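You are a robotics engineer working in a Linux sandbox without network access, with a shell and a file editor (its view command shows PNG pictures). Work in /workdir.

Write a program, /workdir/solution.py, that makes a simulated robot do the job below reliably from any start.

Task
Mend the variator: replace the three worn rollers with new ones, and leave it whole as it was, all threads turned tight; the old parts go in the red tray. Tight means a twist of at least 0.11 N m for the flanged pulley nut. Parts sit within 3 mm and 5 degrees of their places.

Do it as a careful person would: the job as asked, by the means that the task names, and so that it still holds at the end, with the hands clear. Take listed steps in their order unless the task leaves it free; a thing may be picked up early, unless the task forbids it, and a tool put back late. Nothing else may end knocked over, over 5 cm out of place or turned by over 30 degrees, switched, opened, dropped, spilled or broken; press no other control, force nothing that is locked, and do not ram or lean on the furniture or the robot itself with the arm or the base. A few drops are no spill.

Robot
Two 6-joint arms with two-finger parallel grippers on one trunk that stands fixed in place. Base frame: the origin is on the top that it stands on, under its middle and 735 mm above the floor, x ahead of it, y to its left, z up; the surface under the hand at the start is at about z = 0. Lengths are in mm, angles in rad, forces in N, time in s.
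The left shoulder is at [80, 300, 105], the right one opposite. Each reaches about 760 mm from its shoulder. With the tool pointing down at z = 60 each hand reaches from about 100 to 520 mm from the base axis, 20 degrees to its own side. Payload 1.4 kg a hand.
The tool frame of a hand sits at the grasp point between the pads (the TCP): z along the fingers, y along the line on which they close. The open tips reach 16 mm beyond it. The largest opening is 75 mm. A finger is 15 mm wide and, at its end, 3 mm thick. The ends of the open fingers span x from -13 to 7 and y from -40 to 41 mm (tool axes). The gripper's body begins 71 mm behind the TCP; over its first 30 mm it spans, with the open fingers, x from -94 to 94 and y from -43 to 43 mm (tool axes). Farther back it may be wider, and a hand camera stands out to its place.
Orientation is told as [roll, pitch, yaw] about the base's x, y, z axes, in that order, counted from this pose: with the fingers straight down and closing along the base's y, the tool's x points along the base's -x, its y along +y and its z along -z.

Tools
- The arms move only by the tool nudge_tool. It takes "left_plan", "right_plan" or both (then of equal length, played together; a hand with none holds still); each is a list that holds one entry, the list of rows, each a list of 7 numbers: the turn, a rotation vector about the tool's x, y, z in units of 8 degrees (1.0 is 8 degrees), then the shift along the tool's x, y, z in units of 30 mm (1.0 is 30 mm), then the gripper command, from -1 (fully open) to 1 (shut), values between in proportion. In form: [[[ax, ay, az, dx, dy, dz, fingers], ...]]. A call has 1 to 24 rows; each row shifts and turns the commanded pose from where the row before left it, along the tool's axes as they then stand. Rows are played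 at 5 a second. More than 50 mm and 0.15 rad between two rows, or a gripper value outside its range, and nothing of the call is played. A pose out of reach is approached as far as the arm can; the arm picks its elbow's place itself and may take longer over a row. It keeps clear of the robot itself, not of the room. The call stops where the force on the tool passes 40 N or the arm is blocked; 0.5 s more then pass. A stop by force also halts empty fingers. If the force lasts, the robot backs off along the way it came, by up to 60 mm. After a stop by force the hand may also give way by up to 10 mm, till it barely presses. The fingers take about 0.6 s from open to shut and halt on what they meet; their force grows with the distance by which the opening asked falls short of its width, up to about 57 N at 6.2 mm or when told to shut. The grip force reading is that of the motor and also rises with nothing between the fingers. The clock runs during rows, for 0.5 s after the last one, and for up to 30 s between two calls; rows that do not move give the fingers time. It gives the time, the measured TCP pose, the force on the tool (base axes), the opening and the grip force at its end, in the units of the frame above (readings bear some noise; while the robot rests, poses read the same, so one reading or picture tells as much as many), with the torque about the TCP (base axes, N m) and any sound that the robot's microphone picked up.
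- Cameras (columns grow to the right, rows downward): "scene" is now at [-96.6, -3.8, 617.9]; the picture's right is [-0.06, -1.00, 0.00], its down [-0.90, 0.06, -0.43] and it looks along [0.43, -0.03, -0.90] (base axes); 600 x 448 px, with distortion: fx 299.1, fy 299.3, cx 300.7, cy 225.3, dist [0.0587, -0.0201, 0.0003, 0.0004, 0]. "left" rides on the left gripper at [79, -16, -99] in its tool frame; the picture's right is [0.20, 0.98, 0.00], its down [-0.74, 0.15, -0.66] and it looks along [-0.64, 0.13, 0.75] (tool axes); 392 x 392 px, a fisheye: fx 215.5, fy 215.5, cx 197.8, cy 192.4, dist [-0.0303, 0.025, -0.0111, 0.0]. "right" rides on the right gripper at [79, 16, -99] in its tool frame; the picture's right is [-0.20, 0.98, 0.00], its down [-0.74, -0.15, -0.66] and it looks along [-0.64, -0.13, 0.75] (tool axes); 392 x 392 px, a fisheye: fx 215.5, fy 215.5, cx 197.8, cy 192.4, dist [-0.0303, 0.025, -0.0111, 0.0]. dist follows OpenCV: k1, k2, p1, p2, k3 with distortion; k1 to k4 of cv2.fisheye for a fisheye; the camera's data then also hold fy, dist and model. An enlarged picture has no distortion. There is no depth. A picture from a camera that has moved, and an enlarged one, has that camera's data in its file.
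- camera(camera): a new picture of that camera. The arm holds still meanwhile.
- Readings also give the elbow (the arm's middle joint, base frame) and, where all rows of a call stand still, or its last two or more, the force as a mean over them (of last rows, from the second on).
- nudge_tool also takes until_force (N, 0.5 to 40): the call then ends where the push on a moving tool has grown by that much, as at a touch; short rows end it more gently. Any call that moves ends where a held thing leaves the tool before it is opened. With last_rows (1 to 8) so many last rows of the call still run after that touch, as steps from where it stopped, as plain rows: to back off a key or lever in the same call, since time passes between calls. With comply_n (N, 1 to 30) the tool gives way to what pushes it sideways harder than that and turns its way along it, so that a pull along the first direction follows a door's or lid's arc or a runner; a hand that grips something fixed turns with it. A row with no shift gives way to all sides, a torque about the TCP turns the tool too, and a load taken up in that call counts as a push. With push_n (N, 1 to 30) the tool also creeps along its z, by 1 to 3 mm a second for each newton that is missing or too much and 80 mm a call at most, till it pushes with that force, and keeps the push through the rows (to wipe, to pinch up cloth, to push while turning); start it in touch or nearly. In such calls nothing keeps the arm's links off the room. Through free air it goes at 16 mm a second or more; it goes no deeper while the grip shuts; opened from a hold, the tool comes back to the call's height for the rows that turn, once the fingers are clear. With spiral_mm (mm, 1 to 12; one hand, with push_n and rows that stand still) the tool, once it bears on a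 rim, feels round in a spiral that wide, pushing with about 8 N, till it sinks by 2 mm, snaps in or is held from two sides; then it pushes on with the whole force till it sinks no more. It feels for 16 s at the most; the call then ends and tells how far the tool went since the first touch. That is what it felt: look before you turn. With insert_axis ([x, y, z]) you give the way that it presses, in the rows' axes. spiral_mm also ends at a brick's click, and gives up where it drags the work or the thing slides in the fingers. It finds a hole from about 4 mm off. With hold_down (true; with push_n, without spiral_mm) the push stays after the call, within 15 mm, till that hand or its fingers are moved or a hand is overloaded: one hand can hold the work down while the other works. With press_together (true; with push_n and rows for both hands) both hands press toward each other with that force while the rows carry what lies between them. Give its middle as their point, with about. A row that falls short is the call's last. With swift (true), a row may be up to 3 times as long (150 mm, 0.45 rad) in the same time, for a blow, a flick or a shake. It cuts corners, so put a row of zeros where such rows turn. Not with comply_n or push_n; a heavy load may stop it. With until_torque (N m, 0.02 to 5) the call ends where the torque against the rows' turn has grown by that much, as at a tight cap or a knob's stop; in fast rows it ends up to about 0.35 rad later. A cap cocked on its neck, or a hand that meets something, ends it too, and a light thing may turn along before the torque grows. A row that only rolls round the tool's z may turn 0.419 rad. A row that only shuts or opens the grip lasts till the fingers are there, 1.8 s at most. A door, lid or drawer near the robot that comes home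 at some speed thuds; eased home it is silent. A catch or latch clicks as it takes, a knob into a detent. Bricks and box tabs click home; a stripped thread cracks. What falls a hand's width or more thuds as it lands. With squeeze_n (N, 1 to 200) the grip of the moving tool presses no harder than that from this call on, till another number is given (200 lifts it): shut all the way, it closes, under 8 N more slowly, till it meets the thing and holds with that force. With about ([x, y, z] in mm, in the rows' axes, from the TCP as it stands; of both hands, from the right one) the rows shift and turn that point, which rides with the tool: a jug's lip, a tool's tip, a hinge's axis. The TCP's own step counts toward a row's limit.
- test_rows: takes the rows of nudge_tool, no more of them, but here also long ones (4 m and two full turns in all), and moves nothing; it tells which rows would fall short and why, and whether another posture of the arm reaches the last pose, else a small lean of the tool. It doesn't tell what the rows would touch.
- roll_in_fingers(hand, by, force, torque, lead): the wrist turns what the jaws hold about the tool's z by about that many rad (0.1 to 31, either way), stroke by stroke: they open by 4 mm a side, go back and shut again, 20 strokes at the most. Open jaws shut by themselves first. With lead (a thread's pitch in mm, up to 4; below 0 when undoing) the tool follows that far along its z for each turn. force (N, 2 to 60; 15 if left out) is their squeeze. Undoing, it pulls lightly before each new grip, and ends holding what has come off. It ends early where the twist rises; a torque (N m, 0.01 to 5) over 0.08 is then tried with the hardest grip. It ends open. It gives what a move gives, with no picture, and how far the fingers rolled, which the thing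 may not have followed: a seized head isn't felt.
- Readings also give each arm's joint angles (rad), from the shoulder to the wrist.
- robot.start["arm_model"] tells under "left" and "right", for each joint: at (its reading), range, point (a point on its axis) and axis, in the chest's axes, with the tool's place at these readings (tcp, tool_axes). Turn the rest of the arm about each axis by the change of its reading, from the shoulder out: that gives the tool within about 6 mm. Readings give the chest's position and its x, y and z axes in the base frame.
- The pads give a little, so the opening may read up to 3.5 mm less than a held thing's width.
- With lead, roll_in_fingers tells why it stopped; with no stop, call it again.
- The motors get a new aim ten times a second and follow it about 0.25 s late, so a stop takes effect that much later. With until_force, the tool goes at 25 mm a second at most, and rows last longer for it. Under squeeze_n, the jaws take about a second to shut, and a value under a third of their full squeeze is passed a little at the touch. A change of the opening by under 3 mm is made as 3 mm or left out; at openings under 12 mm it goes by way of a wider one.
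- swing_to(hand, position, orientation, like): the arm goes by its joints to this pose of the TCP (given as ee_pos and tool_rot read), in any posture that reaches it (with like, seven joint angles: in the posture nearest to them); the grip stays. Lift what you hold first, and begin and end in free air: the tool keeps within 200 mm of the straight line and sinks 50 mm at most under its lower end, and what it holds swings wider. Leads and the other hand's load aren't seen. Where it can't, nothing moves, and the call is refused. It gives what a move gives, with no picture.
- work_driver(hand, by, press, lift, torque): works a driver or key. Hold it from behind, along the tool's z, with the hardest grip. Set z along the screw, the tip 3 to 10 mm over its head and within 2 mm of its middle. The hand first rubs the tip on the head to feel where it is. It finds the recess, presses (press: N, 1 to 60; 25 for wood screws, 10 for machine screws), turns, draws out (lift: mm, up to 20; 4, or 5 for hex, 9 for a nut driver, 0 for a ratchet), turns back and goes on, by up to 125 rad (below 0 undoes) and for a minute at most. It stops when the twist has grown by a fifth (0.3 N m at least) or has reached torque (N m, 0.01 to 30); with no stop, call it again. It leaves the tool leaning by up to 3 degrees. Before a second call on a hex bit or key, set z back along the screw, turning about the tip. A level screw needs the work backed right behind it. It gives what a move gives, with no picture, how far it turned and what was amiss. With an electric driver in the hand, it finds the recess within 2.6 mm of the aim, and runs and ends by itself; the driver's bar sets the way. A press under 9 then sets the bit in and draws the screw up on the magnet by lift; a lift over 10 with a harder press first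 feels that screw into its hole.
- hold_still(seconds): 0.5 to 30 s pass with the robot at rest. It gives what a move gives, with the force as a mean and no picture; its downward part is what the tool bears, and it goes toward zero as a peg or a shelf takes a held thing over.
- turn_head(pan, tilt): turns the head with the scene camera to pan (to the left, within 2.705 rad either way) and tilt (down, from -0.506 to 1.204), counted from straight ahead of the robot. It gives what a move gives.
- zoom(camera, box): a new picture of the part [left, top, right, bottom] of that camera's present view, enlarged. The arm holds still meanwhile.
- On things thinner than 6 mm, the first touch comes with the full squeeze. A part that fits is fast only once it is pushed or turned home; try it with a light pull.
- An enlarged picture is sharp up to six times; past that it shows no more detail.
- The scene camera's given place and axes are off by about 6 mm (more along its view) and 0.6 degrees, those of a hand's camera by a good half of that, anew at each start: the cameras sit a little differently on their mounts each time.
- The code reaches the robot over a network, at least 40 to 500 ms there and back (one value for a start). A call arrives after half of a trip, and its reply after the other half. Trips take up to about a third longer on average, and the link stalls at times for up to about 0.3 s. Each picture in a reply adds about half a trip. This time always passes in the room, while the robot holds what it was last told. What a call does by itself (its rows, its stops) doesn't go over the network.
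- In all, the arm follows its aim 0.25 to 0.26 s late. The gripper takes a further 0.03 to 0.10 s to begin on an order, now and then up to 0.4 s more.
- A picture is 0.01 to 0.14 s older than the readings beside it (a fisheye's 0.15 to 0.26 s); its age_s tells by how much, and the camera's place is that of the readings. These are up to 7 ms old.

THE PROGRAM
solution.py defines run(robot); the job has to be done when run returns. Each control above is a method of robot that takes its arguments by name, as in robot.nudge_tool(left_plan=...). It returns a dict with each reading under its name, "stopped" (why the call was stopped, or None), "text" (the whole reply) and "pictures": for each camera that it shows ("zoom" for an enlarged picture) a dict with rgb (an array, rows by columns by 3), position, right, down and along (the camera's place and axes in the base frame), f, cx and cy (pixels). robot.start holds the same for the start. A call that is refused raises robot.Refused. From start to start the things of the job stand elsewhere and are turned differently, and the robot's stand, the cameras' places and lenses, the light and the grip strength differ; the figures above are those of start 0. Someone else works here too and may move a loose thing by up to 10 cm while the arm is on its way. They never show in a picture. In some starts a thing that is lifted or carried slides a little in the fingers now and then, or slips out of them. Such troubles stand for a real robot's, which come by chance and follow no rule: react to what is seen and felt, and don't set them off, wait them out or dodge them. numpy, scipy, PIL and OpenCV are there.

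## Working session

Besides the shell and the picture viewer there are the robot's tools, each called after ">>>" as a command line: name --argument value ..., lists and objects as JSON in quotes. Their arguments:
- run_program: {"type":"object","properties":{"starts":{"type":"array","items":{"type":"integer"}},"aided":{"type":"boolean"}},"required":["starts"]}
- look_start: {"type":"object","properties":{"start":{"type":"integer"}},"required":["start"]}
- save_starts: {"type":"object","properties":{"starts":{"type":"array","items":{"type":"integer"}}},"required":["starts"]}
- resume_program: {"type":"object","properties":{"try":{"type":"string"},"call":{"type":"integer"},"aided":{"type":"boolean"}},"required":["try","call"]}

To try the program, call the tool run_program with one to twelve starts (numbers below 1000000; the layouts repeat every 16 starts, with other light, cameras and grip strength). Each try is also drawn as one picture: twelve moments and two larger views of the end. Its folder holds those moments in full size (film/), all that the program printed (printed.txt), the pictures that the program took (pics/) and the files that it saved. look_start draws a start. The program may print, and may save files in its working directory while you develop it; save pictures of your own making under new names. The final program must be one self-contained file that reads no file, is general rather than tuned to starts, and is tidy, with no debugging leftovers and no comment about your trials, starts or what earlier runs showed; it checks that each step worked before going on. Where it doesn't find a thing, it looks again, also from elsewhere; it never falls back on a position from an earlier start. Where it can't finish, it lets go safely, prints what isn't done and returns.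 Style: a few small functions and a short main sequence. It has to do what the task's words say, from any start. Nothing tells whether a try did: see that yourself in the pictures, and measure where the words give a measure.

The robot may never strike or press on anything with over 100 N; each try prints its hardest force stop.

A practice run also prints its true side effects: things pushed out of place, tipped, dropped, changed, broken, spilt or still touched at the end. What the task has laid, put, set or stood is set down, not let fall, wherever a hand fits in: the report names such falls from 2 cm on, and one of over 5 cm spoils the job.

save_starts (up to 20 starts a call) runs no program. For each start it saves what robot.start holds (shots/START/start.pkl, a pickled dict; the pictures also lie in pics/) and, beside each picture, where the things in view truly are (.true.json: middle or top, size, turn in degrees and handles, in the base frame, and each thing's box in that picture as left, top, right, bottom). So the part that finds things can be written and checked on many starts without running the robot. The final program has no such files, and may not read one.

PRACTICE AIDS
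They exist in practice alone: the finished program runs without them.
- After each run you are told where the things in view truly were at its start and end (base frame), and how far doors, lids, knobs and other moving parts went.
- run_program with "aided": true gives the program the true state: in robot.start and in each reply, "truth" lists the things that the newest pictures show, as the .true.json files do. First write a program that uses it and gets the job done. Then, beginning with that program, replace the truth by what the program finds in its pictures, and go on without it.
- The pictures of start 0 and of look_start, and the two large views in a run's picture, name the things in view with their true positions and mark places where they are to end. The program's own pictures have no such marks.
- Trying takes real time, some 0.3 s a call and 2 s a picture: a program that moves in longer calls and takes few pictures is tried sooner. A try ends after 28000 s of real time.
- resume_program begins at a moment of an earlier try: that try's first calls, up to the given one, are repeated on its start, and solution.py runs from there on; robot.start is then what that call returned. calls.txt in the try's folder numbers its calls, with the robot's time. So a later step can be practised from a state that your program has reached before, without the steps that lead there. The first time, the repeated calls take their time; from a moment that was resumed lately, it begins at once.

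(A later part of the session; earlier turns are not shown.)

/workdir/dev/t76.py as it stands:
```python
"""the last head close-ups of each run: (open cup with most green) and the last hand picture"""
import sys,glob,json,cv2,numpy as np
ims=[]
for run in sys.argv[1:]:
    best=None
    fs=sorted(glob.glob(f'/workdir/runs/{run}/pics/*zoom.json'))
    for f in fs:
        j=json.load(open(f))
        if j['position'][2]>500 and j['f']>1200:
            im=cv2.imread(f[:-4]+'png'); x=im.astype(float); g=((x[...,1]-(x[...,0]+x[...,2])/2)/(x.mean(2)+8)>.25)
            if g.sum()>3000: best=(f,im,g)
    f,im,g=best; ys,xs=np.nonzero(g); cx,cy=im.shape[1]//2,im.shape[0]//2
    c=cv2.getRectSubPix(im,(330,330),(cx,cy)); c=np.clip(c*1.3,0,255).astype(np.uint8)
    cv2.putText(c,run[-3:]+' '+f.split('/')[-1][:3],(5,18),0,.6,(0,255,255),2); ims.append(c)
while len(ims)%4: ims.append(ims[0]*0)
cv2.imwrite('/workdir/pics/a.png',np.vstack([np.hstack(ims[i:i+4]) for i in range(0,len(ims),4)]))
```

```bash
cd /workdir; cmp solution.py dev/v5c.py && echo same
```

```text
same
```

>>> run_program --starts '[142,143,144,145,146,147,148,149,150,151,152,153]'

```text
start 142: the program ran to its end; ended at 1004 s after 488 calls; force stops 0; side effects: none; picture: runs/049_start142/film.png
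truly, at the start (base frame, mm): finned sheave middle [225.0, -70.0, 33.0], turned -90.0 degrees; sliding sheave middle [225.0, -70.0, 67.0], turned -90.0 degrees; green roller middle [84.0, 17.0, 10.0], turned 18.0 degrees; green roller middle [362.0, -60.0, 10.0], turned 73.0 degrees; green roller middle [112.0, 100.0, 10.0], turned -42.0 degrees; dark ramp plate middle [224.0, -70.0, 89.0], turned -90.0 degrees; flanged pulley nut middle [225.0, -70.0, 108.0], turned -90.0 degrees; red tray top [272.0, -224.0, 4.0], turned -88.0 degrees; tall head nut middle [320.0, 310.0, 32.0], turned -90.0 degrees; red plug boot middle [312.0, 260.0, 40.0], turned 0.0 degrees; tall head nut middle [320.0, 360.0, 32.0], turned -90.0 degrees; new spark plug middle [310.0, 210.0, 39.0], turned -90.0 degrees; tall head nut middle [275.0, 310.0, 32.0], turned -90.0 degrees; tall head nut middle [275.0, 360.0, 32.0], turned -90.0 degrees; wooden peg board middle [250.0, 285.0, 15.0], turned -90.0 degrees; red tray middle [272.0, -224.0, 14.0], turned -88.0 degrees
truly, at the end (base frame, mm): finned sheave middle [225.0, -70.0, 33.0], turned -90.0 degrees; sliding sheave middle [225.0, -70.0, 67.0], turned -91.0 degrees; dark ramp plate middle [225.0, -70.0, 89.0], turned -91.0 degrees; flanged pulley nut middle [225.0, -70.0, 108.0], turned 54.0 degrees; worn roller middle [294.0, -213.0, 14.0], turned -159.0 degrees; worn roller middle [297.0, -244.0, 14.0], turned -27.0 degrees; worn roller middle [265.0, -227.0, 14.0], turned 20.0 degrees; red tray top [272.0, -224.0, 4.0], turned -88.0 degrees; tall head nut middle [320.0, 310.0, 32.0], turned -90.0 degrees; red plug boot middle [312.0, 260.0, 40.0], turned 0.0 degrees; tall head nut middle [320.0, 360.0, 32.0], turned -90.0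 degrees; new spark plug middle [310.0, 210.0, 39.0], turned -90.0 degrees; tall head nut middle [275.0, 310.0, 32.0], turned -90.0 degrees; tall head nut middle [275.0, 360.0, 32.0], turned -90.0 degrees; wooden peg board middle [250.0, 285.0, 15.0], turned -90.0 degrees; red tray middle [272.0, -224.0, 14.0], turned -88.0 degrees
The variator is mended.

start 143: the program ran to its end; ended at 1082 s after 522 calls; force stops 0; side effects: none; picture: runs/049_start143/film.png
truly, at the start (base frame, mm): finned sheave middle [275.0, 30.0, 33.0], turned -90.0 degrees; sliding sheave middle [275.0, 30.0, 67.0], turned -90.0 degrees; green roller middle [414.0, 60.0, 10.0], turned 117.0 degrees; green roller middle [156.0, 48.0, 10.0], turned 31.0 degrees; green roller middle [65.0, 124.0, 10.0], turned 110.0 degrees; dark ramp plate middle [274.0, 30.0, 89.0], turned -90.0 degrees; flanged pulley nut middle [275.0, 30.0, 108.0], turned -90.0 degrees; red tray top [266.0, -150.0, 4.0], turned -118.0 degrees; new spark plug middle [360.0, 310.0, 39.0], turned -90.0 degrees; red plug boot middle [362.0, 360.0, 40.0], turned 0.0 degrees; thick head washer middle [285.0, 310.0, 27.0], turned -90.0 degrees; tall head nut middle [370.0, 410.0, 32.0], turned -90.0 degrees; thick head washer middle [285.0, 360.0, 27.0], turned -90.0 degrees; tall head nut middle [325.0, 410.0, 32.0], turned -90.0 degrees; wooden peg board middle [300.0, 385.0, 15.0], turned -90.0 degrees; thick head washer middle [285.0, 410.0, 27.0], turned -90.0 degrees
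truly, at the end (base frame, mm): finned sheave middle [275.0, 30.0, 33.0], turned -90.0 degrees; sliding sheave middle [275.0, 30.0, 67.0], turned -90.0 degrees; green roller middle [301.0, 45.0, 70.0], turned -150.0 degrees; dark ramp plate middle [275.0, 30.0, 89.0], turned -89.0 degrees; flanged pulley nut middle [275.0, 30.0, 108.0], turned 68.0 degrees; worn roller middle [251.0, -125.0, 14.0], turned -138.0 degrees; worn roller middle [262.0, -154.0, 14.0], turned 38.0 degrees; worn roller middle [296.0, -152.0, 14.0], turned 32.0 degrees; red tray top [266.0, -150.0, 4.0], turned -118.0 degrees; new spark plug middle [360.0, 310.0, 39.0], turned -90.0 degrees; red plug boot middle [362.0, 360.0, 40.0], turned 0.0 degrees; thick head washer middle [285.0, 310.0, 27.0], turned -90.0 degrees; tall head nut middle [370.0, 410.0, 32.0], turned -90.0 degrees; thick head washer middle [285.0, 360.0, 27.0], turned -90.0 degrees; tall head nut middle [325.0, 410.0, 32.0], turned -90.0 degrees; wooden peg board middle [300.0, 385.0, 15.0], turned -90.0 degrees
A try failed: the ramp plate slipped out of the left hand.
The variator is mended.

start 144: the program ran to its end; ended at 1152 s after 535 calls; force stops 0; side effects: none; picture: runs/049_start144/film.png
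truly, at the start (base frame, mm): finned sheave middle [225.0, 30.0, 33.0], turned -90.0 degrees; sliding sheave middle [225.0, 30.0, 67.0], turned -90.0 degrees; green roller middle [348.0, 93.0, 10.0], turned -156.0 degrees; green roller middle [339.0, 137.0, 8.0], turned 68.0 degrees; green roller middle [65.0, 63.0, 10.0], turned 146.0 degrees; dark ramp plate middle [224.0, 30.0, 89.0], turned -90.0 degrees; flanged pulley nut middle [225.0, 30.0, 108.0], turned -90.0 degrees; red tray top [290.0, -164.0, 4.0], turned -83.0 degrees; new spark plug middle [310.0, 310.0, 39.0], turned -90.0 degrees; red plug boot middle [312.0, 360.0, 40.0], turned 0.0 degrees; tall head nut middle [320.0, 410.0, 32.0], turned -90.0 degrees; thick head washer middle [235.0, 310.0, 27.0], turned -90.0 degrees; tall head nut middle [275.0, 410.0, 32.0], turned -90.0 degrees; thick head washer middle [235.0, 360.0, 27.0], turned -90.0 degrees; tall head nut middle [320.0, 460.0, 32.0], turned -90.0 degrees; wooden peg board middle [250.0, 385.0, 15.0], turned -90.0 degrees
truly, at the end (base frame, mm): finned sheave middle [225.0, 30.0, 33.0], turned -90.0 degrees; sliding sheave middle [225.0, 30.0, 67.0], turned -90.0 degrees; green roller middle [251.0, 45.0, 70.0], turned -150.0 degrees; green roller middle [199.0, 45.0, 70.0], turned 150.0 degrees; dark ramp plate middle [224.0, 31.0, 89.0], turned -90.0 degrees; flanged pulley nut middle [225.0, 30.0, 108.0], turned 60.0 degrees; worn roller middle [317.0, -179.0, 14.0], turned -155.0 degrees; worn roller middle [313.0, -147.0, 14.0], turned 31.0 degrees; worn roller middle [282.0, -166.0, 14.0], turned 31.0 degrees; red tray top [290.0, -164.0, 4.0], turned -83.0 degrees; new spark plug middle [310.0, 310.0, 39.0], turned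 -90.0 degrees; red plug boot middle [312.0, 360.0, 40.0], turned 0.0 degrees; tall head nut middle [320.0, 410.0, 32.0], turned -90.0 degrees; thick head washer middle [235.0, 310.0, 27.0], turned -90.0 degrees; tall head nut middle [275.0, 410.0, 32.0], turned -90.0 degrees; thick head washer middle [235.0, 360.0, 27.0], turned -90.0 degrees
The variator is mended.

start 145: the program ran to its end; ended at 1086 s after 510 calls; force stops 0; side effects: none; picture: runs/049_start145/film.png
truly, at the start (base frame, mm): finned sheave middle [225.0, 30.0, 33.0], turned -90.0 degrees; sliding sheave middle [225.0, 30.0, 67.0], turned -90.0 degrees; green roller middle [152.0, 169.0, 20.0], turned 26.0 degrees; green roller middle [325.0, 66.0, 10.0], turned -89.0 degrees; green roller middle [107.0, 93.0, 10.0], turned 4.0 degrees; dark ramp plate middle [224.0, 30.0, 89.0], turned -90.0 degrees; flanged pulley nut middle [225.0, 30.0, 108.0], turned -90.0 degrees; red tray top [260.0, -143.0, 4.0], turned -87.0 degrees; new spark plug middle [310.0, 310.0, 39.0], turned -90.0 degrees; red plug boot middle [312.0, 360.0, 40.0], turned 0.0 degrees; tall head nut middle [320.0, 410.0, 32.0], turned -90.0 degrees; thick head washer middle [235.0, 310.0, 27.0], turned -90.0 degrees; tall head nut middle [275.0, 410.0, 32.0], turned -90.0 degrees; thick head washer middle [235.0, 360.0, 27.0], turned -90.0 degrees; tall head nut middle [320.0, 460.0, 32.0], turned -90.0 degrees; wooden peg board middle [250.0, 385.0, 15.0], turned -90.0 degrees
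truly, at the end (base frame, mm): finned sheave middle [225.0, 30.0, 33.0], turned -90.0 degrees; sliding sheave middle [225.0, 30.0, 67.0], turned -89.0 degrees; green roller middle [250.0, 45.0, 70.0], turned 32.0 degrees; dark ramp plate middle [224.0, 31.0, 89.0], turned -89.0 degrees; flanged pulley nut middle [225.0, 30.0, 108.0], turned 60.0 degrees; worn roller middle [280.0, -165.0, 14.0], turned 171.0 degrees; worn roller middle [253.0, -145.0, 14.0], turned 39.0 degrees; worn roller middle [284.0, -129.0, 14.0], turned 36.0 degrees; red tray top [260.0, -143.0, 4.0], turned -87.0 degrees; new spark plug middle [310.0, 310.0, 39.0], turned -90.0 degrees; red plug boot middle [312.0, 360.0, 40.0], turned 0.0 degrees; tall head nut middle [320.0, 410.0, 32.0], turned -90.0 degrees; thick head washer middle [235.0, 310.0, 27.0], turned -90.0 degrees; tall head nut middle [275.0, 410.0, 32.0], turned -90.0 degrees; thick head washer middle [235.0, 360.0, 27.0], turned -90.0 degrees; tall head nut middle [320.0, 460.0, 32.0], turned -90.0 degrees
The variator is mended.

start 146: the program ran to its end; ended at 959 s after 487 calls; force stops 0; side effects: none; picture: runs/049_start146/film.png
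truly, at the start (base frame, mm): finned sheave middle [275.0, -20.0, 33.0], turned -90.0 degrees; sliding sheave middle [275.0, -20.0, 67.0], turned -90.0 degrees; green roller middle [358.0, 122.0, 20.0], turned -140.0 degrees; green roller middle [121.0, 27.0, 10.0], turned -85.0 degrees; green roller middle [422.0, 55.0, 10.0], turned -131.0 degrees; dark ramp plate middle [274.0, -20.0, 89.0], turned -90.0 degrees; flanged pulley nut middle [275.0, -20.0, 108.0], turned -90.0 degrees; red tray top [245.0, -203.0, 4.0], turned -118.0 degrees; red plug boot middle [362.0, 310.0, 40.0], turned 0.0 degrees; new spark plug middle [360.0, 260.0, 39.0], turned -90.0 degrees; tall head nut middle [370.0, 360.0, 32.0], turned -90.0 degrees; tall head nut middle [325.0, 360.0, 32.0], turned -90.0 degrees; thick head washer middle [285.0, 310.0, 27.0], turned -90.0 degrees; tall head nut middle [370.0, 410.0, 32.0], turned -90.0 degrees; thick head washer middle [285.0, 260.0, 27.0], turned -90.0 degrees; wooden peg board middle [300.0, 335.0, 15.0], turned -90.0 degrees
truly, at the end (base frame, mm): finned sheave middle [275.0, -20.0, 33.0], turned -90.0 degrees; sliding sheave middle [275.0, -20.0, 67.0], turned -90.0 degrees; green roller middle [274.0, -49.0, 70.0], turned 89.0 degrees; green roller middle [301.0, -5.0, 70.0], turned 30.0 degrees; dark ramp plate middle [275.0, -20.0, 89.0], turned -91.0 degrees; flanged pulley nut middle [275.0, -20.0, 108.0], turned 52.0 degrees; worn roller middle [262.0, -232.0, 14.0], turned 158.0 degrees; worn roller middle [244.0, -205.0, 14.0], turned 27.0 degrees; worn roller middle [230.0, -177.0, 14.0], turned 36.0 degrees; red tray top [245.0, -203.0, 4.0], turned -118.0 degrees; red plug boot middle [362.0, 310.0, 40.0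], turned 0.0 degrees; new spark plug middle [360.0, 260.0, 39.0], turned -90.0 degrees; tall head nut middle [370.0, 360.0, 32.0], turned -90.0 degrees; tall head nut middle [325.0, 360.0, 32.0], turned -90.0 degrees; thick head washer middle [285.0, 310.0, 27.0], turned -90.0 degrees; tall head nut middle [370.0, 410.0, 32.0], turned -90.0 degrees
The variator is mended.

start 147: the program ran to its end; ended at 1239 s after 542 calls; force stops 0; side effects: none; picture: runs/049_start147/film.png
truly, at the start (base frame, mm): finned sheave middle [275.0, 30.0, 33.0], turned -90.0 degrees; sliding sheave middle [275.0, 30.0, 67.0], turned -90.0 degrees; green roller middle [151.0, 35.0, 10.0], turned -35.0 degrees; green roller middle [123.0, 227.0, 20.0], turned 109.0 degrees; green roller middle [387.0, 203.0, 10.0], turned 163.0 degrees; dark ramp plate middle [274.0, 30.0, 89.0], turned -90.0 degrees; flanged pulley nut middle [275.0, 30.0, 108.0], turned -90.0 degrees; red tray top [267.0, -160.0, 4.0], turned -121.0 degrees; new spark plug middle [360.0, 310.0, 39.0], turned -90.0 degrees; red plug boot middle [362.0, 360.0, 40.0], turned 0.0 degrees; thick head washer middle [285.0, 310.0, 27.0], turned -90.0 degrees; tall head nut middle [370.0, 410.0, 32.0], turned -90.0 degrees; thick head washer middle [285.0, 360.0, 27.0], turned -90.0 degrees; tall head nut middle [325.0, 410.0, 32.0], turned -90.0 degrees; wooden peg board middle [300.0, 385.0, 15.0], turned -90.0 degrees; thick head washer middle [285.0, 410.0, 27.0], turned -90.0 degrees
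truly, at the end (base frame, mm): finned sheave middle [275.0, 30.0, 33.0], turned -90.0 degrees; sliding sheave middle [275.0, 30.0, 67.0], turned -90.0 degrees; green roller middle [300.0, 45.0, 70.0], turned -150.0 degrees; dark ramp plate middle [275.0, 30.0, 89.0], turned -90.0 degrees; flanged pulley nut middle [275.0, 30.0, 108.0], turned 64.0 degrees; worn roller middle [298.0, -158.0, 14.0], turned -149.0 degrees; worn roller middle [262.0, -156.0, 14.0], turned 35.0 degrees; worn roller middle [282.0, -185.0, 14.0], turned 28.0 degrees; red tray top [267.0, -160.0, 4.0], turned -121.0 degrees; new spark plug middle [360.0, 310.0, 39.0], turned -90.0 degrees; red plug boot middle [362.0, 360.0, 40.0], turned 0.0 degrees; thick head washer middle [285.0, 310.0, 27.0], turned -90.0 degrees; tall head nut middle [370.0, 410.0, 32.0], turned -90.0 degrees; thick head washer middle [285.0, 360.0, 27.0], turned -90.0 degrees; tall head nut middle [325.0, 410.0, 32.0], turned -90.0 degrees; wooden peg board middle [300.0, 385.0, 15.0], turned -90.0 degrees
The variator is mended.

start 148: the program ran to its end; ended at 1009 s after 484 calls; force stops 0; side effects: none; picture: runs/049_start148/film.png
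truly, at the start (base frame, mm): finned sheave middle [275.0, -20.0, 33.0], turned -90.0 degrees; sliding sheave middle [275.0, -20.0, 67.0], turned -90.0 degrees; green roller middle [379.0, -39.0, 10.0], turned -71.0 degrees; green roller middle [167.0, 210.0, 10.0], turned -16.0 degrees; green roller middle [130.0, 35.0, 10.0], turned -37.0 degrees; dark ramp plate middle [274.0, -20.0, 89.0], turned -90.0 degrees; flanged pulley nut middle [275.0, -20.0, 108.0], turned -90.0 degrees; red tray top [324.0, -192.0, 4.0], turned -110.0 degrees; red plug boot middle [362.0, 310.0, 40.0], turned 0.0 degrees; new spark plug middle [360.0, 260.0, 39.0], turned -90.0 degrees; tall head nut middle [370.0, 360.0, 32.0], turned -90.0 degrees; tall head nut middle [325.0, 360.0, 32.0], turned -90.0 degrees; thick head washer middle [285.0, 310.0, 27.0], turned -90.0 degrees; tall head nut middle [370.0, 410.0, 32.0], turned -90.0 degrees; thick head washer middle [285.0, 260.0, 27.0], turned -90.0 degrees; wooden peg board middle [300.0, 335.0, 15.0], turned -90.0 degrees
truly, at the end (base frame, mm): finned sheave middle [275.0, -20.0, 33.0], turned -90.0 degrees; sliding sheave middle [275.0, -20.0, 67.0], turned -90.0 degrees; green roller middle [275.0, -50.0, 70.0], turned 90.0 degrees; dark ramp plate middle [275.0, -20.0, 89.0], turned -90.0 degrees; flanged pulley nut middle [275.0, -20.0, 108.0], turned 53.0 degrees; worn roller middle [342.0, -219.0, 14.0], turned 156.0 degrees; worn roller middle [319.0, -193.0, 14.0], turned 22.0 degrees; worn roller middle [355.0, -185.0, 14.0], turned 21.0 degrees; red tray top [324.0, -192.0, 4.0], turned -110.0 degrees; red plug boot middle [362.0, 310.0, 40.0], turned 0.0 degrees; new spark plug middle [360.0, 260.0, 39.0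], turned -90.0 degrees; tall head nut middle [370.0, 360.0, 32.0], turned -90.0 degrees; tall head nut middle [325.0, 360.0, 32.0], turned -90.0 degrees; tall head nut middle [370.0, 410.0, 32.0], turned -90.0 degrees; thick head washer middle [285.0, 310.0, 27.0], turned -90.0 degrees; thick head washer middle [285.0, 260.0, 27.0], turned -90.0 degrees
The variator is mended.

start 149: the program ran to its end; ended at 1005 s after 489 calls; force stops 0; side effects: none; picture: runs/049_start149/film.png
truly, at the start (base frame, mm): finned sheave middle [275.0, -20.0, 33.0], turned -90.0 degrees; sliding sheave middle [275.0, -20.0, 67.0], turned -90.0 degrees; green roller middle [354.0, -117.0, 10.0], turned 31.0 degrees; green roller middle [149.0, 170.0, 20.0], turned -71.0 degrees; green roller middle [318.0, 163.0, 10.0], turned 162.0 degrees; dark ramp plate middle [274.0, -20.0, 89.0], turned -90.0 degrees; flanged pulley nut middle [275.0, -20.0, 108.0], turned -90.0 degrees; red tray top [294.0, -213.0, 4.0], turned -89.0 degrees; red plug boot middle [362.0, 310.0, 40.0], turned 0.0 degrees; new spark plug middle [360.0, 260.0, 39.0], turned -90.0 degrees; tall head nut middle [370.0, 360.0, 32.0], turned -90.0 degrees; tall head nut middle [325.0, 360.0, 32.0], turned -90.0 degrees; tall head nut middle [370.0, 410.0, 32.0], turned -90.0 degrees; thick head washer middle [285.0, 310.0, 27.0], turned -90.0 degrees; thick head washer middle [285.0, 260.0, 27.0], turned -90.0 degrees; wooden peg board middle [300.0, 335.0, 15.0], turned -90.0 degrees
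truly, at the end (base frame, mm): finned sheave middle [275.0, -20.0, 33.0], turned -90.0 degrees; sliding sheave middle [275.0, -20.0, 67.0], turned -90.0 degrees; green roller middle [250.0, -5.0, 70.0], turned 150.0 degrees; dark ramp plate middle [274.0, -20.0, 89.0], turned -90.0 degrees; flanged pulley nut middle [275.0, -20.0, 108.0], turned 43.0 degrees; worn roller middle [271.0, -237.0, 14.0], turned -163.0 degrees; worn roller middle [297.0, -210.0, 14.0], turned 20.0 degrees; worn roller middle [267.0, -199.0, 14.0], turned 66.0 degrees; red tray top [294.0, -213.0, 4.0], turned -89.0 degrees; red plug boot middle [362.0, 310.0, 40.0], turned 0.0 degrees; new spark plug middle [360.0, 260.0, 39.0], turned -90.0 degrees; tall head nut middle [370.0, 360.0, 32.0], turned -90.0 degrees; tall head nut middle [325.0, 360.0, 32.0], turned -90.0 degrees; tall head nut middle [370.0, 410.0, 32.0], turned -90.0 degrees; thick head washer middle [285.0, 310.0, 27.0], turned -90.0 degrees; thick head washer middle [285.0, 260.0, 27.0], turned -90.0 degrees
A try failed: the ramp plate slipped out of the right hand.
The variator is mended.

start 150: the program ran to its end; ended at 1191 s after 495 calls; force stops 0; side effects: none; picture: runs/049_start150/film.png
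truly, at the start (base frame, mm): finned sheave middle [275.0, -20.0, 33.0], turned -90.0 degrees; sliding sheave middle [275.0, -20.0, 67.0], turned -90.0 degrees; green roller middle [271.0, 204.0, 20.0], turned 161.0 degrees; green roller middle [149.0, -58.0, 10.0], turned 112.0 degrees; green roller middle [219.0, 204.0, 20.0], turned 92.0 degrees; dark ramp plate middle [274.0, -20.0, 89.0], turned -90.0 degrees; flanged pulley nut middle [275.0, -20.0, 108.0], turned -90.0 degrees; red tray top [269.0, -204.0, 4.0], turned -115.0 degrees; red plug boot middle [362.0, 310.0, 40.0], turned 0.0 degrees; new spark plug middle [360.0, 260.0, 39.0], turned -90.0 degrees; tall head nut middle [370.0, 360.0, 32.0], turned -90.0 degrees; tall head nut middle [325.0, 360.0, 32.0], turned -90.0 degrees; tall head nut middle [370.0, 410.0, 32.0], turned -90.0 degrees; thick head washer middle [285.0, 310.0, 27.0], turned -90.0 degrees; thick head washer middle [285.0, 260.0, 27.0], turned -90.0 degrees; wooden peg board middle [300.0, 335.0, 15.0], turned -90.0 degrees
truly, at the end (base frame, mm): finned sheave middle [275.0, -20.0, 33.0], turned -90.0 degrees; sliding sheave middle [275.0, -20.0, 67.0], turned -90.0 degrees; green roller middle [300.0, -5.0, 70.0], turned -149.0 degrees; dark ramp plate middle [274.0, -20.0, 89.0], turned -90.0 degrees; flanged pulley nut middle [275.0, -20.0, 108.0], turned 52.0 degrees; worn roller middle [289.0, -200.0, 14.0], turned -156.0 degrees; worn roller middle [258.0, -201.0, 14.0], turned 27.0 degrees; worn roller middle [285.0, -228.0, 14.0], turned 19.0 degrees; red tray top [269.0, -204.0, 4.0], turned -115.0 degrees; red plug boot middle [362.0, 310.0, 40.0], turned 0.0 degrees; new spark plug middle [360.0, 260.0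, 39.0], turned -90.0 degrees; tall head nut middle [370.0, 360.0, 32.0], turned -90.0 degrees; tall head nut middle [325.0, 360.0, 32.0], turned -90.0 degrees; thick head washer middle [285.0, 310.0, 27.0], turned -90.0 degrees; tall head nut middle [370.0, 410.0, 32.0], turned -90.0 degrees; thick head washer middle [285.0, 260.0, 27.0], turned -90.0 degrees
The variator is mended.

start 151: the program ran to its end; ended at 1015 s after 508 calls; force stops 0; side effects: none; picture: runs/049_start151/film.png
truly, at the start (base frame, mm): finned sheave middle [225.0, 30.0, 33.0], turned -90.0 degrees; sliding sheave middle [225.0, 30.0, 67.0], turned -90.0 degrees; green roller middle [79.0, 164.0, 10.0], turned -53.0 degrees; green roller middle [103.0, 27.0, 10.0], turned 88.0 degrees; green roller middle [362.0, 171.0, 10.0], turned -12.0 degrees; dark ramp plate middle [224.0, 30.0, 89.0], turned -90.0 degrees; flanged pulley nut middle [225.0, 30.0, 108.0], turned -90.0 degrees; red tray top [301.0, -142.0, 4.0], turned -107.0 degrees; new spark plug middle [310.0, 310.0, 39.0], turned -90.0 degrees; red plug boot middle [312.0, 360.0, 40.0], turned 0.0 degrees; tall head nut middle [320.0, 410.0, 32.0], turned -90.0 degrees; thick head washer middle [235.0, 310.0, 27.0], turned -90.0 degrees; tall head nut middle [275.0, 410.0, 32.0], turned -90.0 degrees; thick head washer middle [235.0, 360.0, 27.0], turned -90.0 degrees; tall head nut middle [320.0, 460.0, 32.0], turned -90.0 degrees; wooden peg board middle [250.0, 385.0, 15.0], turned -90.0 degrees
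truly, at the end (base frame, mm): finned sheave middle [225.0, 30.0, 33.0], turned -90.0 degrees; sliding sheave middle [225.0, 30.0, 67.0], turned -90.0 degrees; green roller middle [251.0, 45.0, 70.0], turned 32.0 degrees; dark ramp plate middle [225.0, 30.0, 89.0], turned -90.0 degrees; flanged pulley nut middle [225.0, 30.0, 108.0], turned 61.0 degrees; worn roller middle [278.0, -121.0, 14.0], turned -60.0 degrees; worn roller middle [294.0, -144.0, 14.0], turned 34.0 degrees; worn roller middle [328.0, -139.0, 14.0], turned 31.0 degrees; red tray top [301.0, -142.0, 4.0], turned -107.0 degrees; new spark plug middle [310.0, 310.0, 39.0], turned -90.0 degrees; red plug boot middle [312.0, 360.0, 40.0], turned 0.0 degrees; tall head nut middle [320.0, 410.0, 32.0], turned -90.0 degrees; thick head washer middle [235.0, 310.0, 27.0], turned -90.0 degrees; tall head nut middle [275.0, 410.0, 32.0], turned -90.0 degrees; thick head washer middle [235.0, 360.0, 27.0], turned -90.0 degrees; tall head nut middle [320.0, 460.0, 32.0], turned -90.0 degrees
The variator is mended.

start 152: the program ran to its end; ended at 1042 s after 492 calls; force stops 0; side effects: none; picture: runs/049_start152/film.png
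truly, at the start (base frame, mm): finned sheave middle [275.0, -120.0, 33.0], turned -90.0 degrees; sliding sheave middle [275.0, -120.0, 67.0], turned -90.0 degrees; green roller middle [141.0, -72.0, 10.0], turned 62.0 degrees; green roller middle [114.0, 107.0, 10.0], turned 85.0 degrees; green roller middle [380.0, 7.0, 10.0], turned -154.0 degrees; dark ramp plate middle [274.0, -120.0, 89.0], turned -90.0 degrees; flanged pulley nut middle [275.0, -120.0, 108.0], turned -90.0 degrees; red tray top [302.0, -310.0, 4.0], turned -116.0 degrees; tall head nut middle [370.0, 310.0, 32.0], turned -90.0 degrees; tall head nut middle [370.0, 260.0, 32.0], turned -90.0 degrees; tall head nut middle [325.0, 310.0, 32.0], turned -90.0 degrees; tall head nut middle [325.0, 260.0, 32.0], turned -90.0 degrees; red plug boot middle [362.0, 210.0, 40.0], turned 0.0 degrees; thick head washer middle [285.0, 310.0, 27.0], turned -90.0 degrees; thick head washer middle [285.0, 260.0, 27.0], turned -90.0 degrees; red tray middle [302.0, -310.0, 14.0], turned -116.0 degrees
truly, at the end (base frame, mm): finned sheave middle [275.0, -120.0, 33.0], turned -90.0 degrees; sliding sheave middle [275.0, -120.0, 67.0], turned -90.0 degrees; green roller middle [275.0, -150.0, 70.0], turned 90.0 degrees; dark ramp plate middle [275.0, -120.0, 89.0], turned -90.0 degrees; flanged pulley nut middle [275.0, -120.0, 108.0], turned 34.0 degrees; worn roller middle [320.0, -338.0, 14.0], turned -9.0 degrees; worn roller middle [299.0, -308.0, 14.0], turned -2.0 degrees; worn roller middle [333.0, -308.0, 14.0], turned -2.0 degrees; red tray top [302.0, -310.0, 4.0], turned -116.0 degrees; tall head nut middle [370.0, 310.0, 32.0], turned -90.0 degrees; tall head nut middle [370.0, 260.0, 32.0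], turned -90.0 degrees; tall head nut middle [325.0, 310.0, 32.0], turned -90.0 degrees; tall head nut middle [325.0, 260.0, 32.0], turned -90.0 degrees; red plug boot middle [362.0, 210.0, 40.0], turned 0.0 degrees; thick head washer middle [285.0, 310.0, 27.0], turned -90.0 degrees; thick head washer middle [285.0, 260.0, 27.0], turned -90.0 degrees
The variator is mended.

start 153: the program ran to its end; ended at 1084 s after 565 calls; force stops 0; side effects: none; picture: runs/049_start153/film.png
truly, at the start (base frame, mm): finned sheave middle [225.0, 30.0, 33.0], turned -90.0 degrees; sliding sheave middle [225.0, 30.0, 67.0], turned -90.0 degrees; green roller middle [320.0, 115.0, 10.0], turned 18.0 degrees; green roller middle [253.0, 269.0, 8.0], turned 23.0 degrees; green roller middle [75.0, 16.0, 10.0], turned -168.0 degrees; dark ramp plate middle [224.0, 30.0, 89.0], turned -90.0 degrees; flanged pulley nut middle [225.0, 30.0, 108.0], turned -90.0 degrees; red tray top [281.0, -165.0, 4.0], turned -117.0 degrees; new spark plug middle [310.0, 310.0, 39.0], turned -90.0 degrees; red plug boot middle [312.0, 360.0, 40.0], turned 0.0 degrees; tall head nut middle [320.0, 410.0, 32.0], turned -90.0 degrees; thick head washer middle [235.0, 310.0, 27.0], turned -90.0 degrees; tall head nut middle [275.0, 410.0, 32.0], turned -90.0 degrees; thick head washer middle [235.0, 360.0, 27.0], turned -90.0 degrees; tall head nut middle [320.0, 460.0, 32.0], turned -90.0 degrees; wooden peg board middle [250.0, 385.0, 15.0], turned -90.0 degrees
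truly, at the end (base frame, mm): finned sheave middle [225.0, 30.0, 33.0], turned -88.0 degrees; sliding sheave middle [225.0, 30.0, 67.0], turned -88.0 degrees; green roller middle [226.0, 1.0, 70.0], turned -88.0 degrees; green roller middle [249.0, 45.0, 70.0], turned 32.0 degrees; dark ramp plate middle [225.0, 30.0, 89.0], turned -88.0 degrees; flanged pulley nut middle [225.0, 30.0, 108.0], turned 62.0 degrees; worn roller middle [310.0, -165.0, 14.0], turned -151.0 degrees; worn roller middle [278.0, -166.0, 14.0], turned 32.0 degrees; worn roller middle [296.0, -194.0, 14.0], turned 24.0 degrees; red tray top [281.0, -165.0, 4.0], turned -117.0 degrees; new spark plug middle [310.0, 310.0, 39.0], turned -90.0 degrees; red plug boot middle [312.0, 360.0, 40.0], turned 0.0 degrees; tall head nut middle [320.0, 410.0, 32.0], turned -90.0 degrees; thick head washer middle [235.0, 310.0, 27.0], turned -90.0 degrees; tall head nut middle [275.0, 410.0, 32.0], turned -90.0 degrees; thick head washer middle [235.0, 360.0, 27.0], turned -90.0 degrees
The variator is mended.
```

```bash
cd /workdir; rm -f pics/a.png; python3 dev/t76.py $(cd runs; ls -d 049_*); cmp solution.py dev/v5c.py && cmp solution.py runs/049_start153/solution.py && echo "solution.py is the tested version"; grep -n "open(\|pickle\|truth\|import " solution.py; grep -n -i "#.*\(start [0-9]\|trial\|run [0-9]\|debug\|todo\)" solution.py; grep -c "" solution.py; grep -H "failed" runs/04[69]_*/printed.txt
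```

```text
solution.py is the tested version
6:import itertools
7:import re
8:from contextlib import suppress
9:from dataclasses import dataclass
10:from functools import cache
12:import cv2
13:import numpy as np
14:from scipy.ndimage import binary_fill_holes, map_coordinates
15:from scipy.spatial.transform import Rotation
1558
runs/046_start138/printed.txt:A try failed: the ramp plate slipped out of the left hand.
runs/046_start140/printed.txt:A try failed: the left camera does not show the new roller where it should be.
runs/046_start140/printed.txt:A try failed: the right hand did not get where it should.
runs/049_start143/printed.txt:A try failed: the ramp plate slipped out of the left hand.
runs/049_start149/printed.txt:A try failed: the ramp plate slipped out of the right hand.
```

View /workdir/pics/a.png

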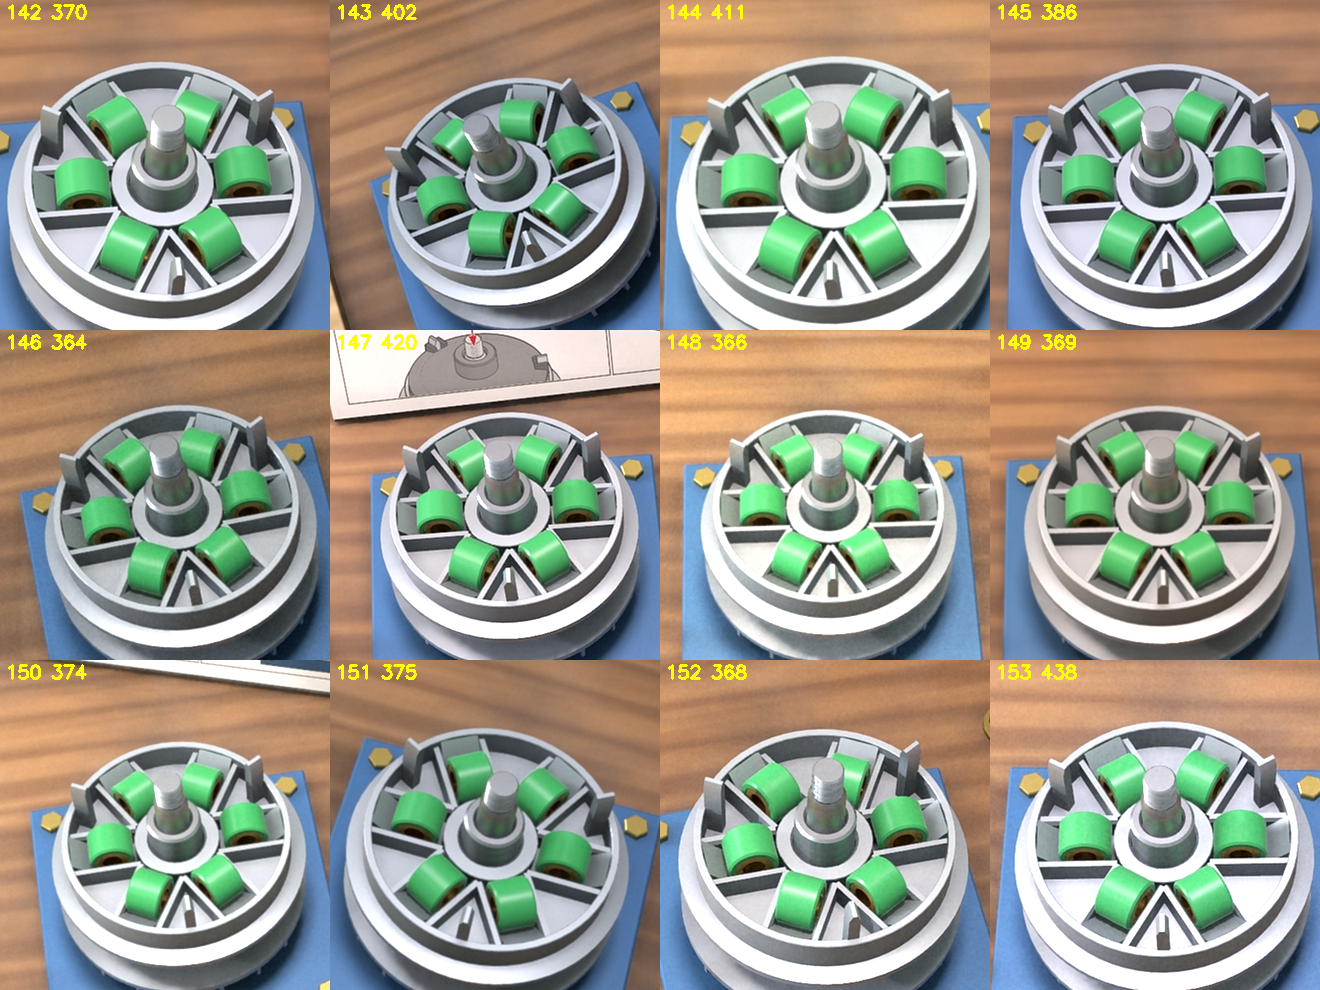

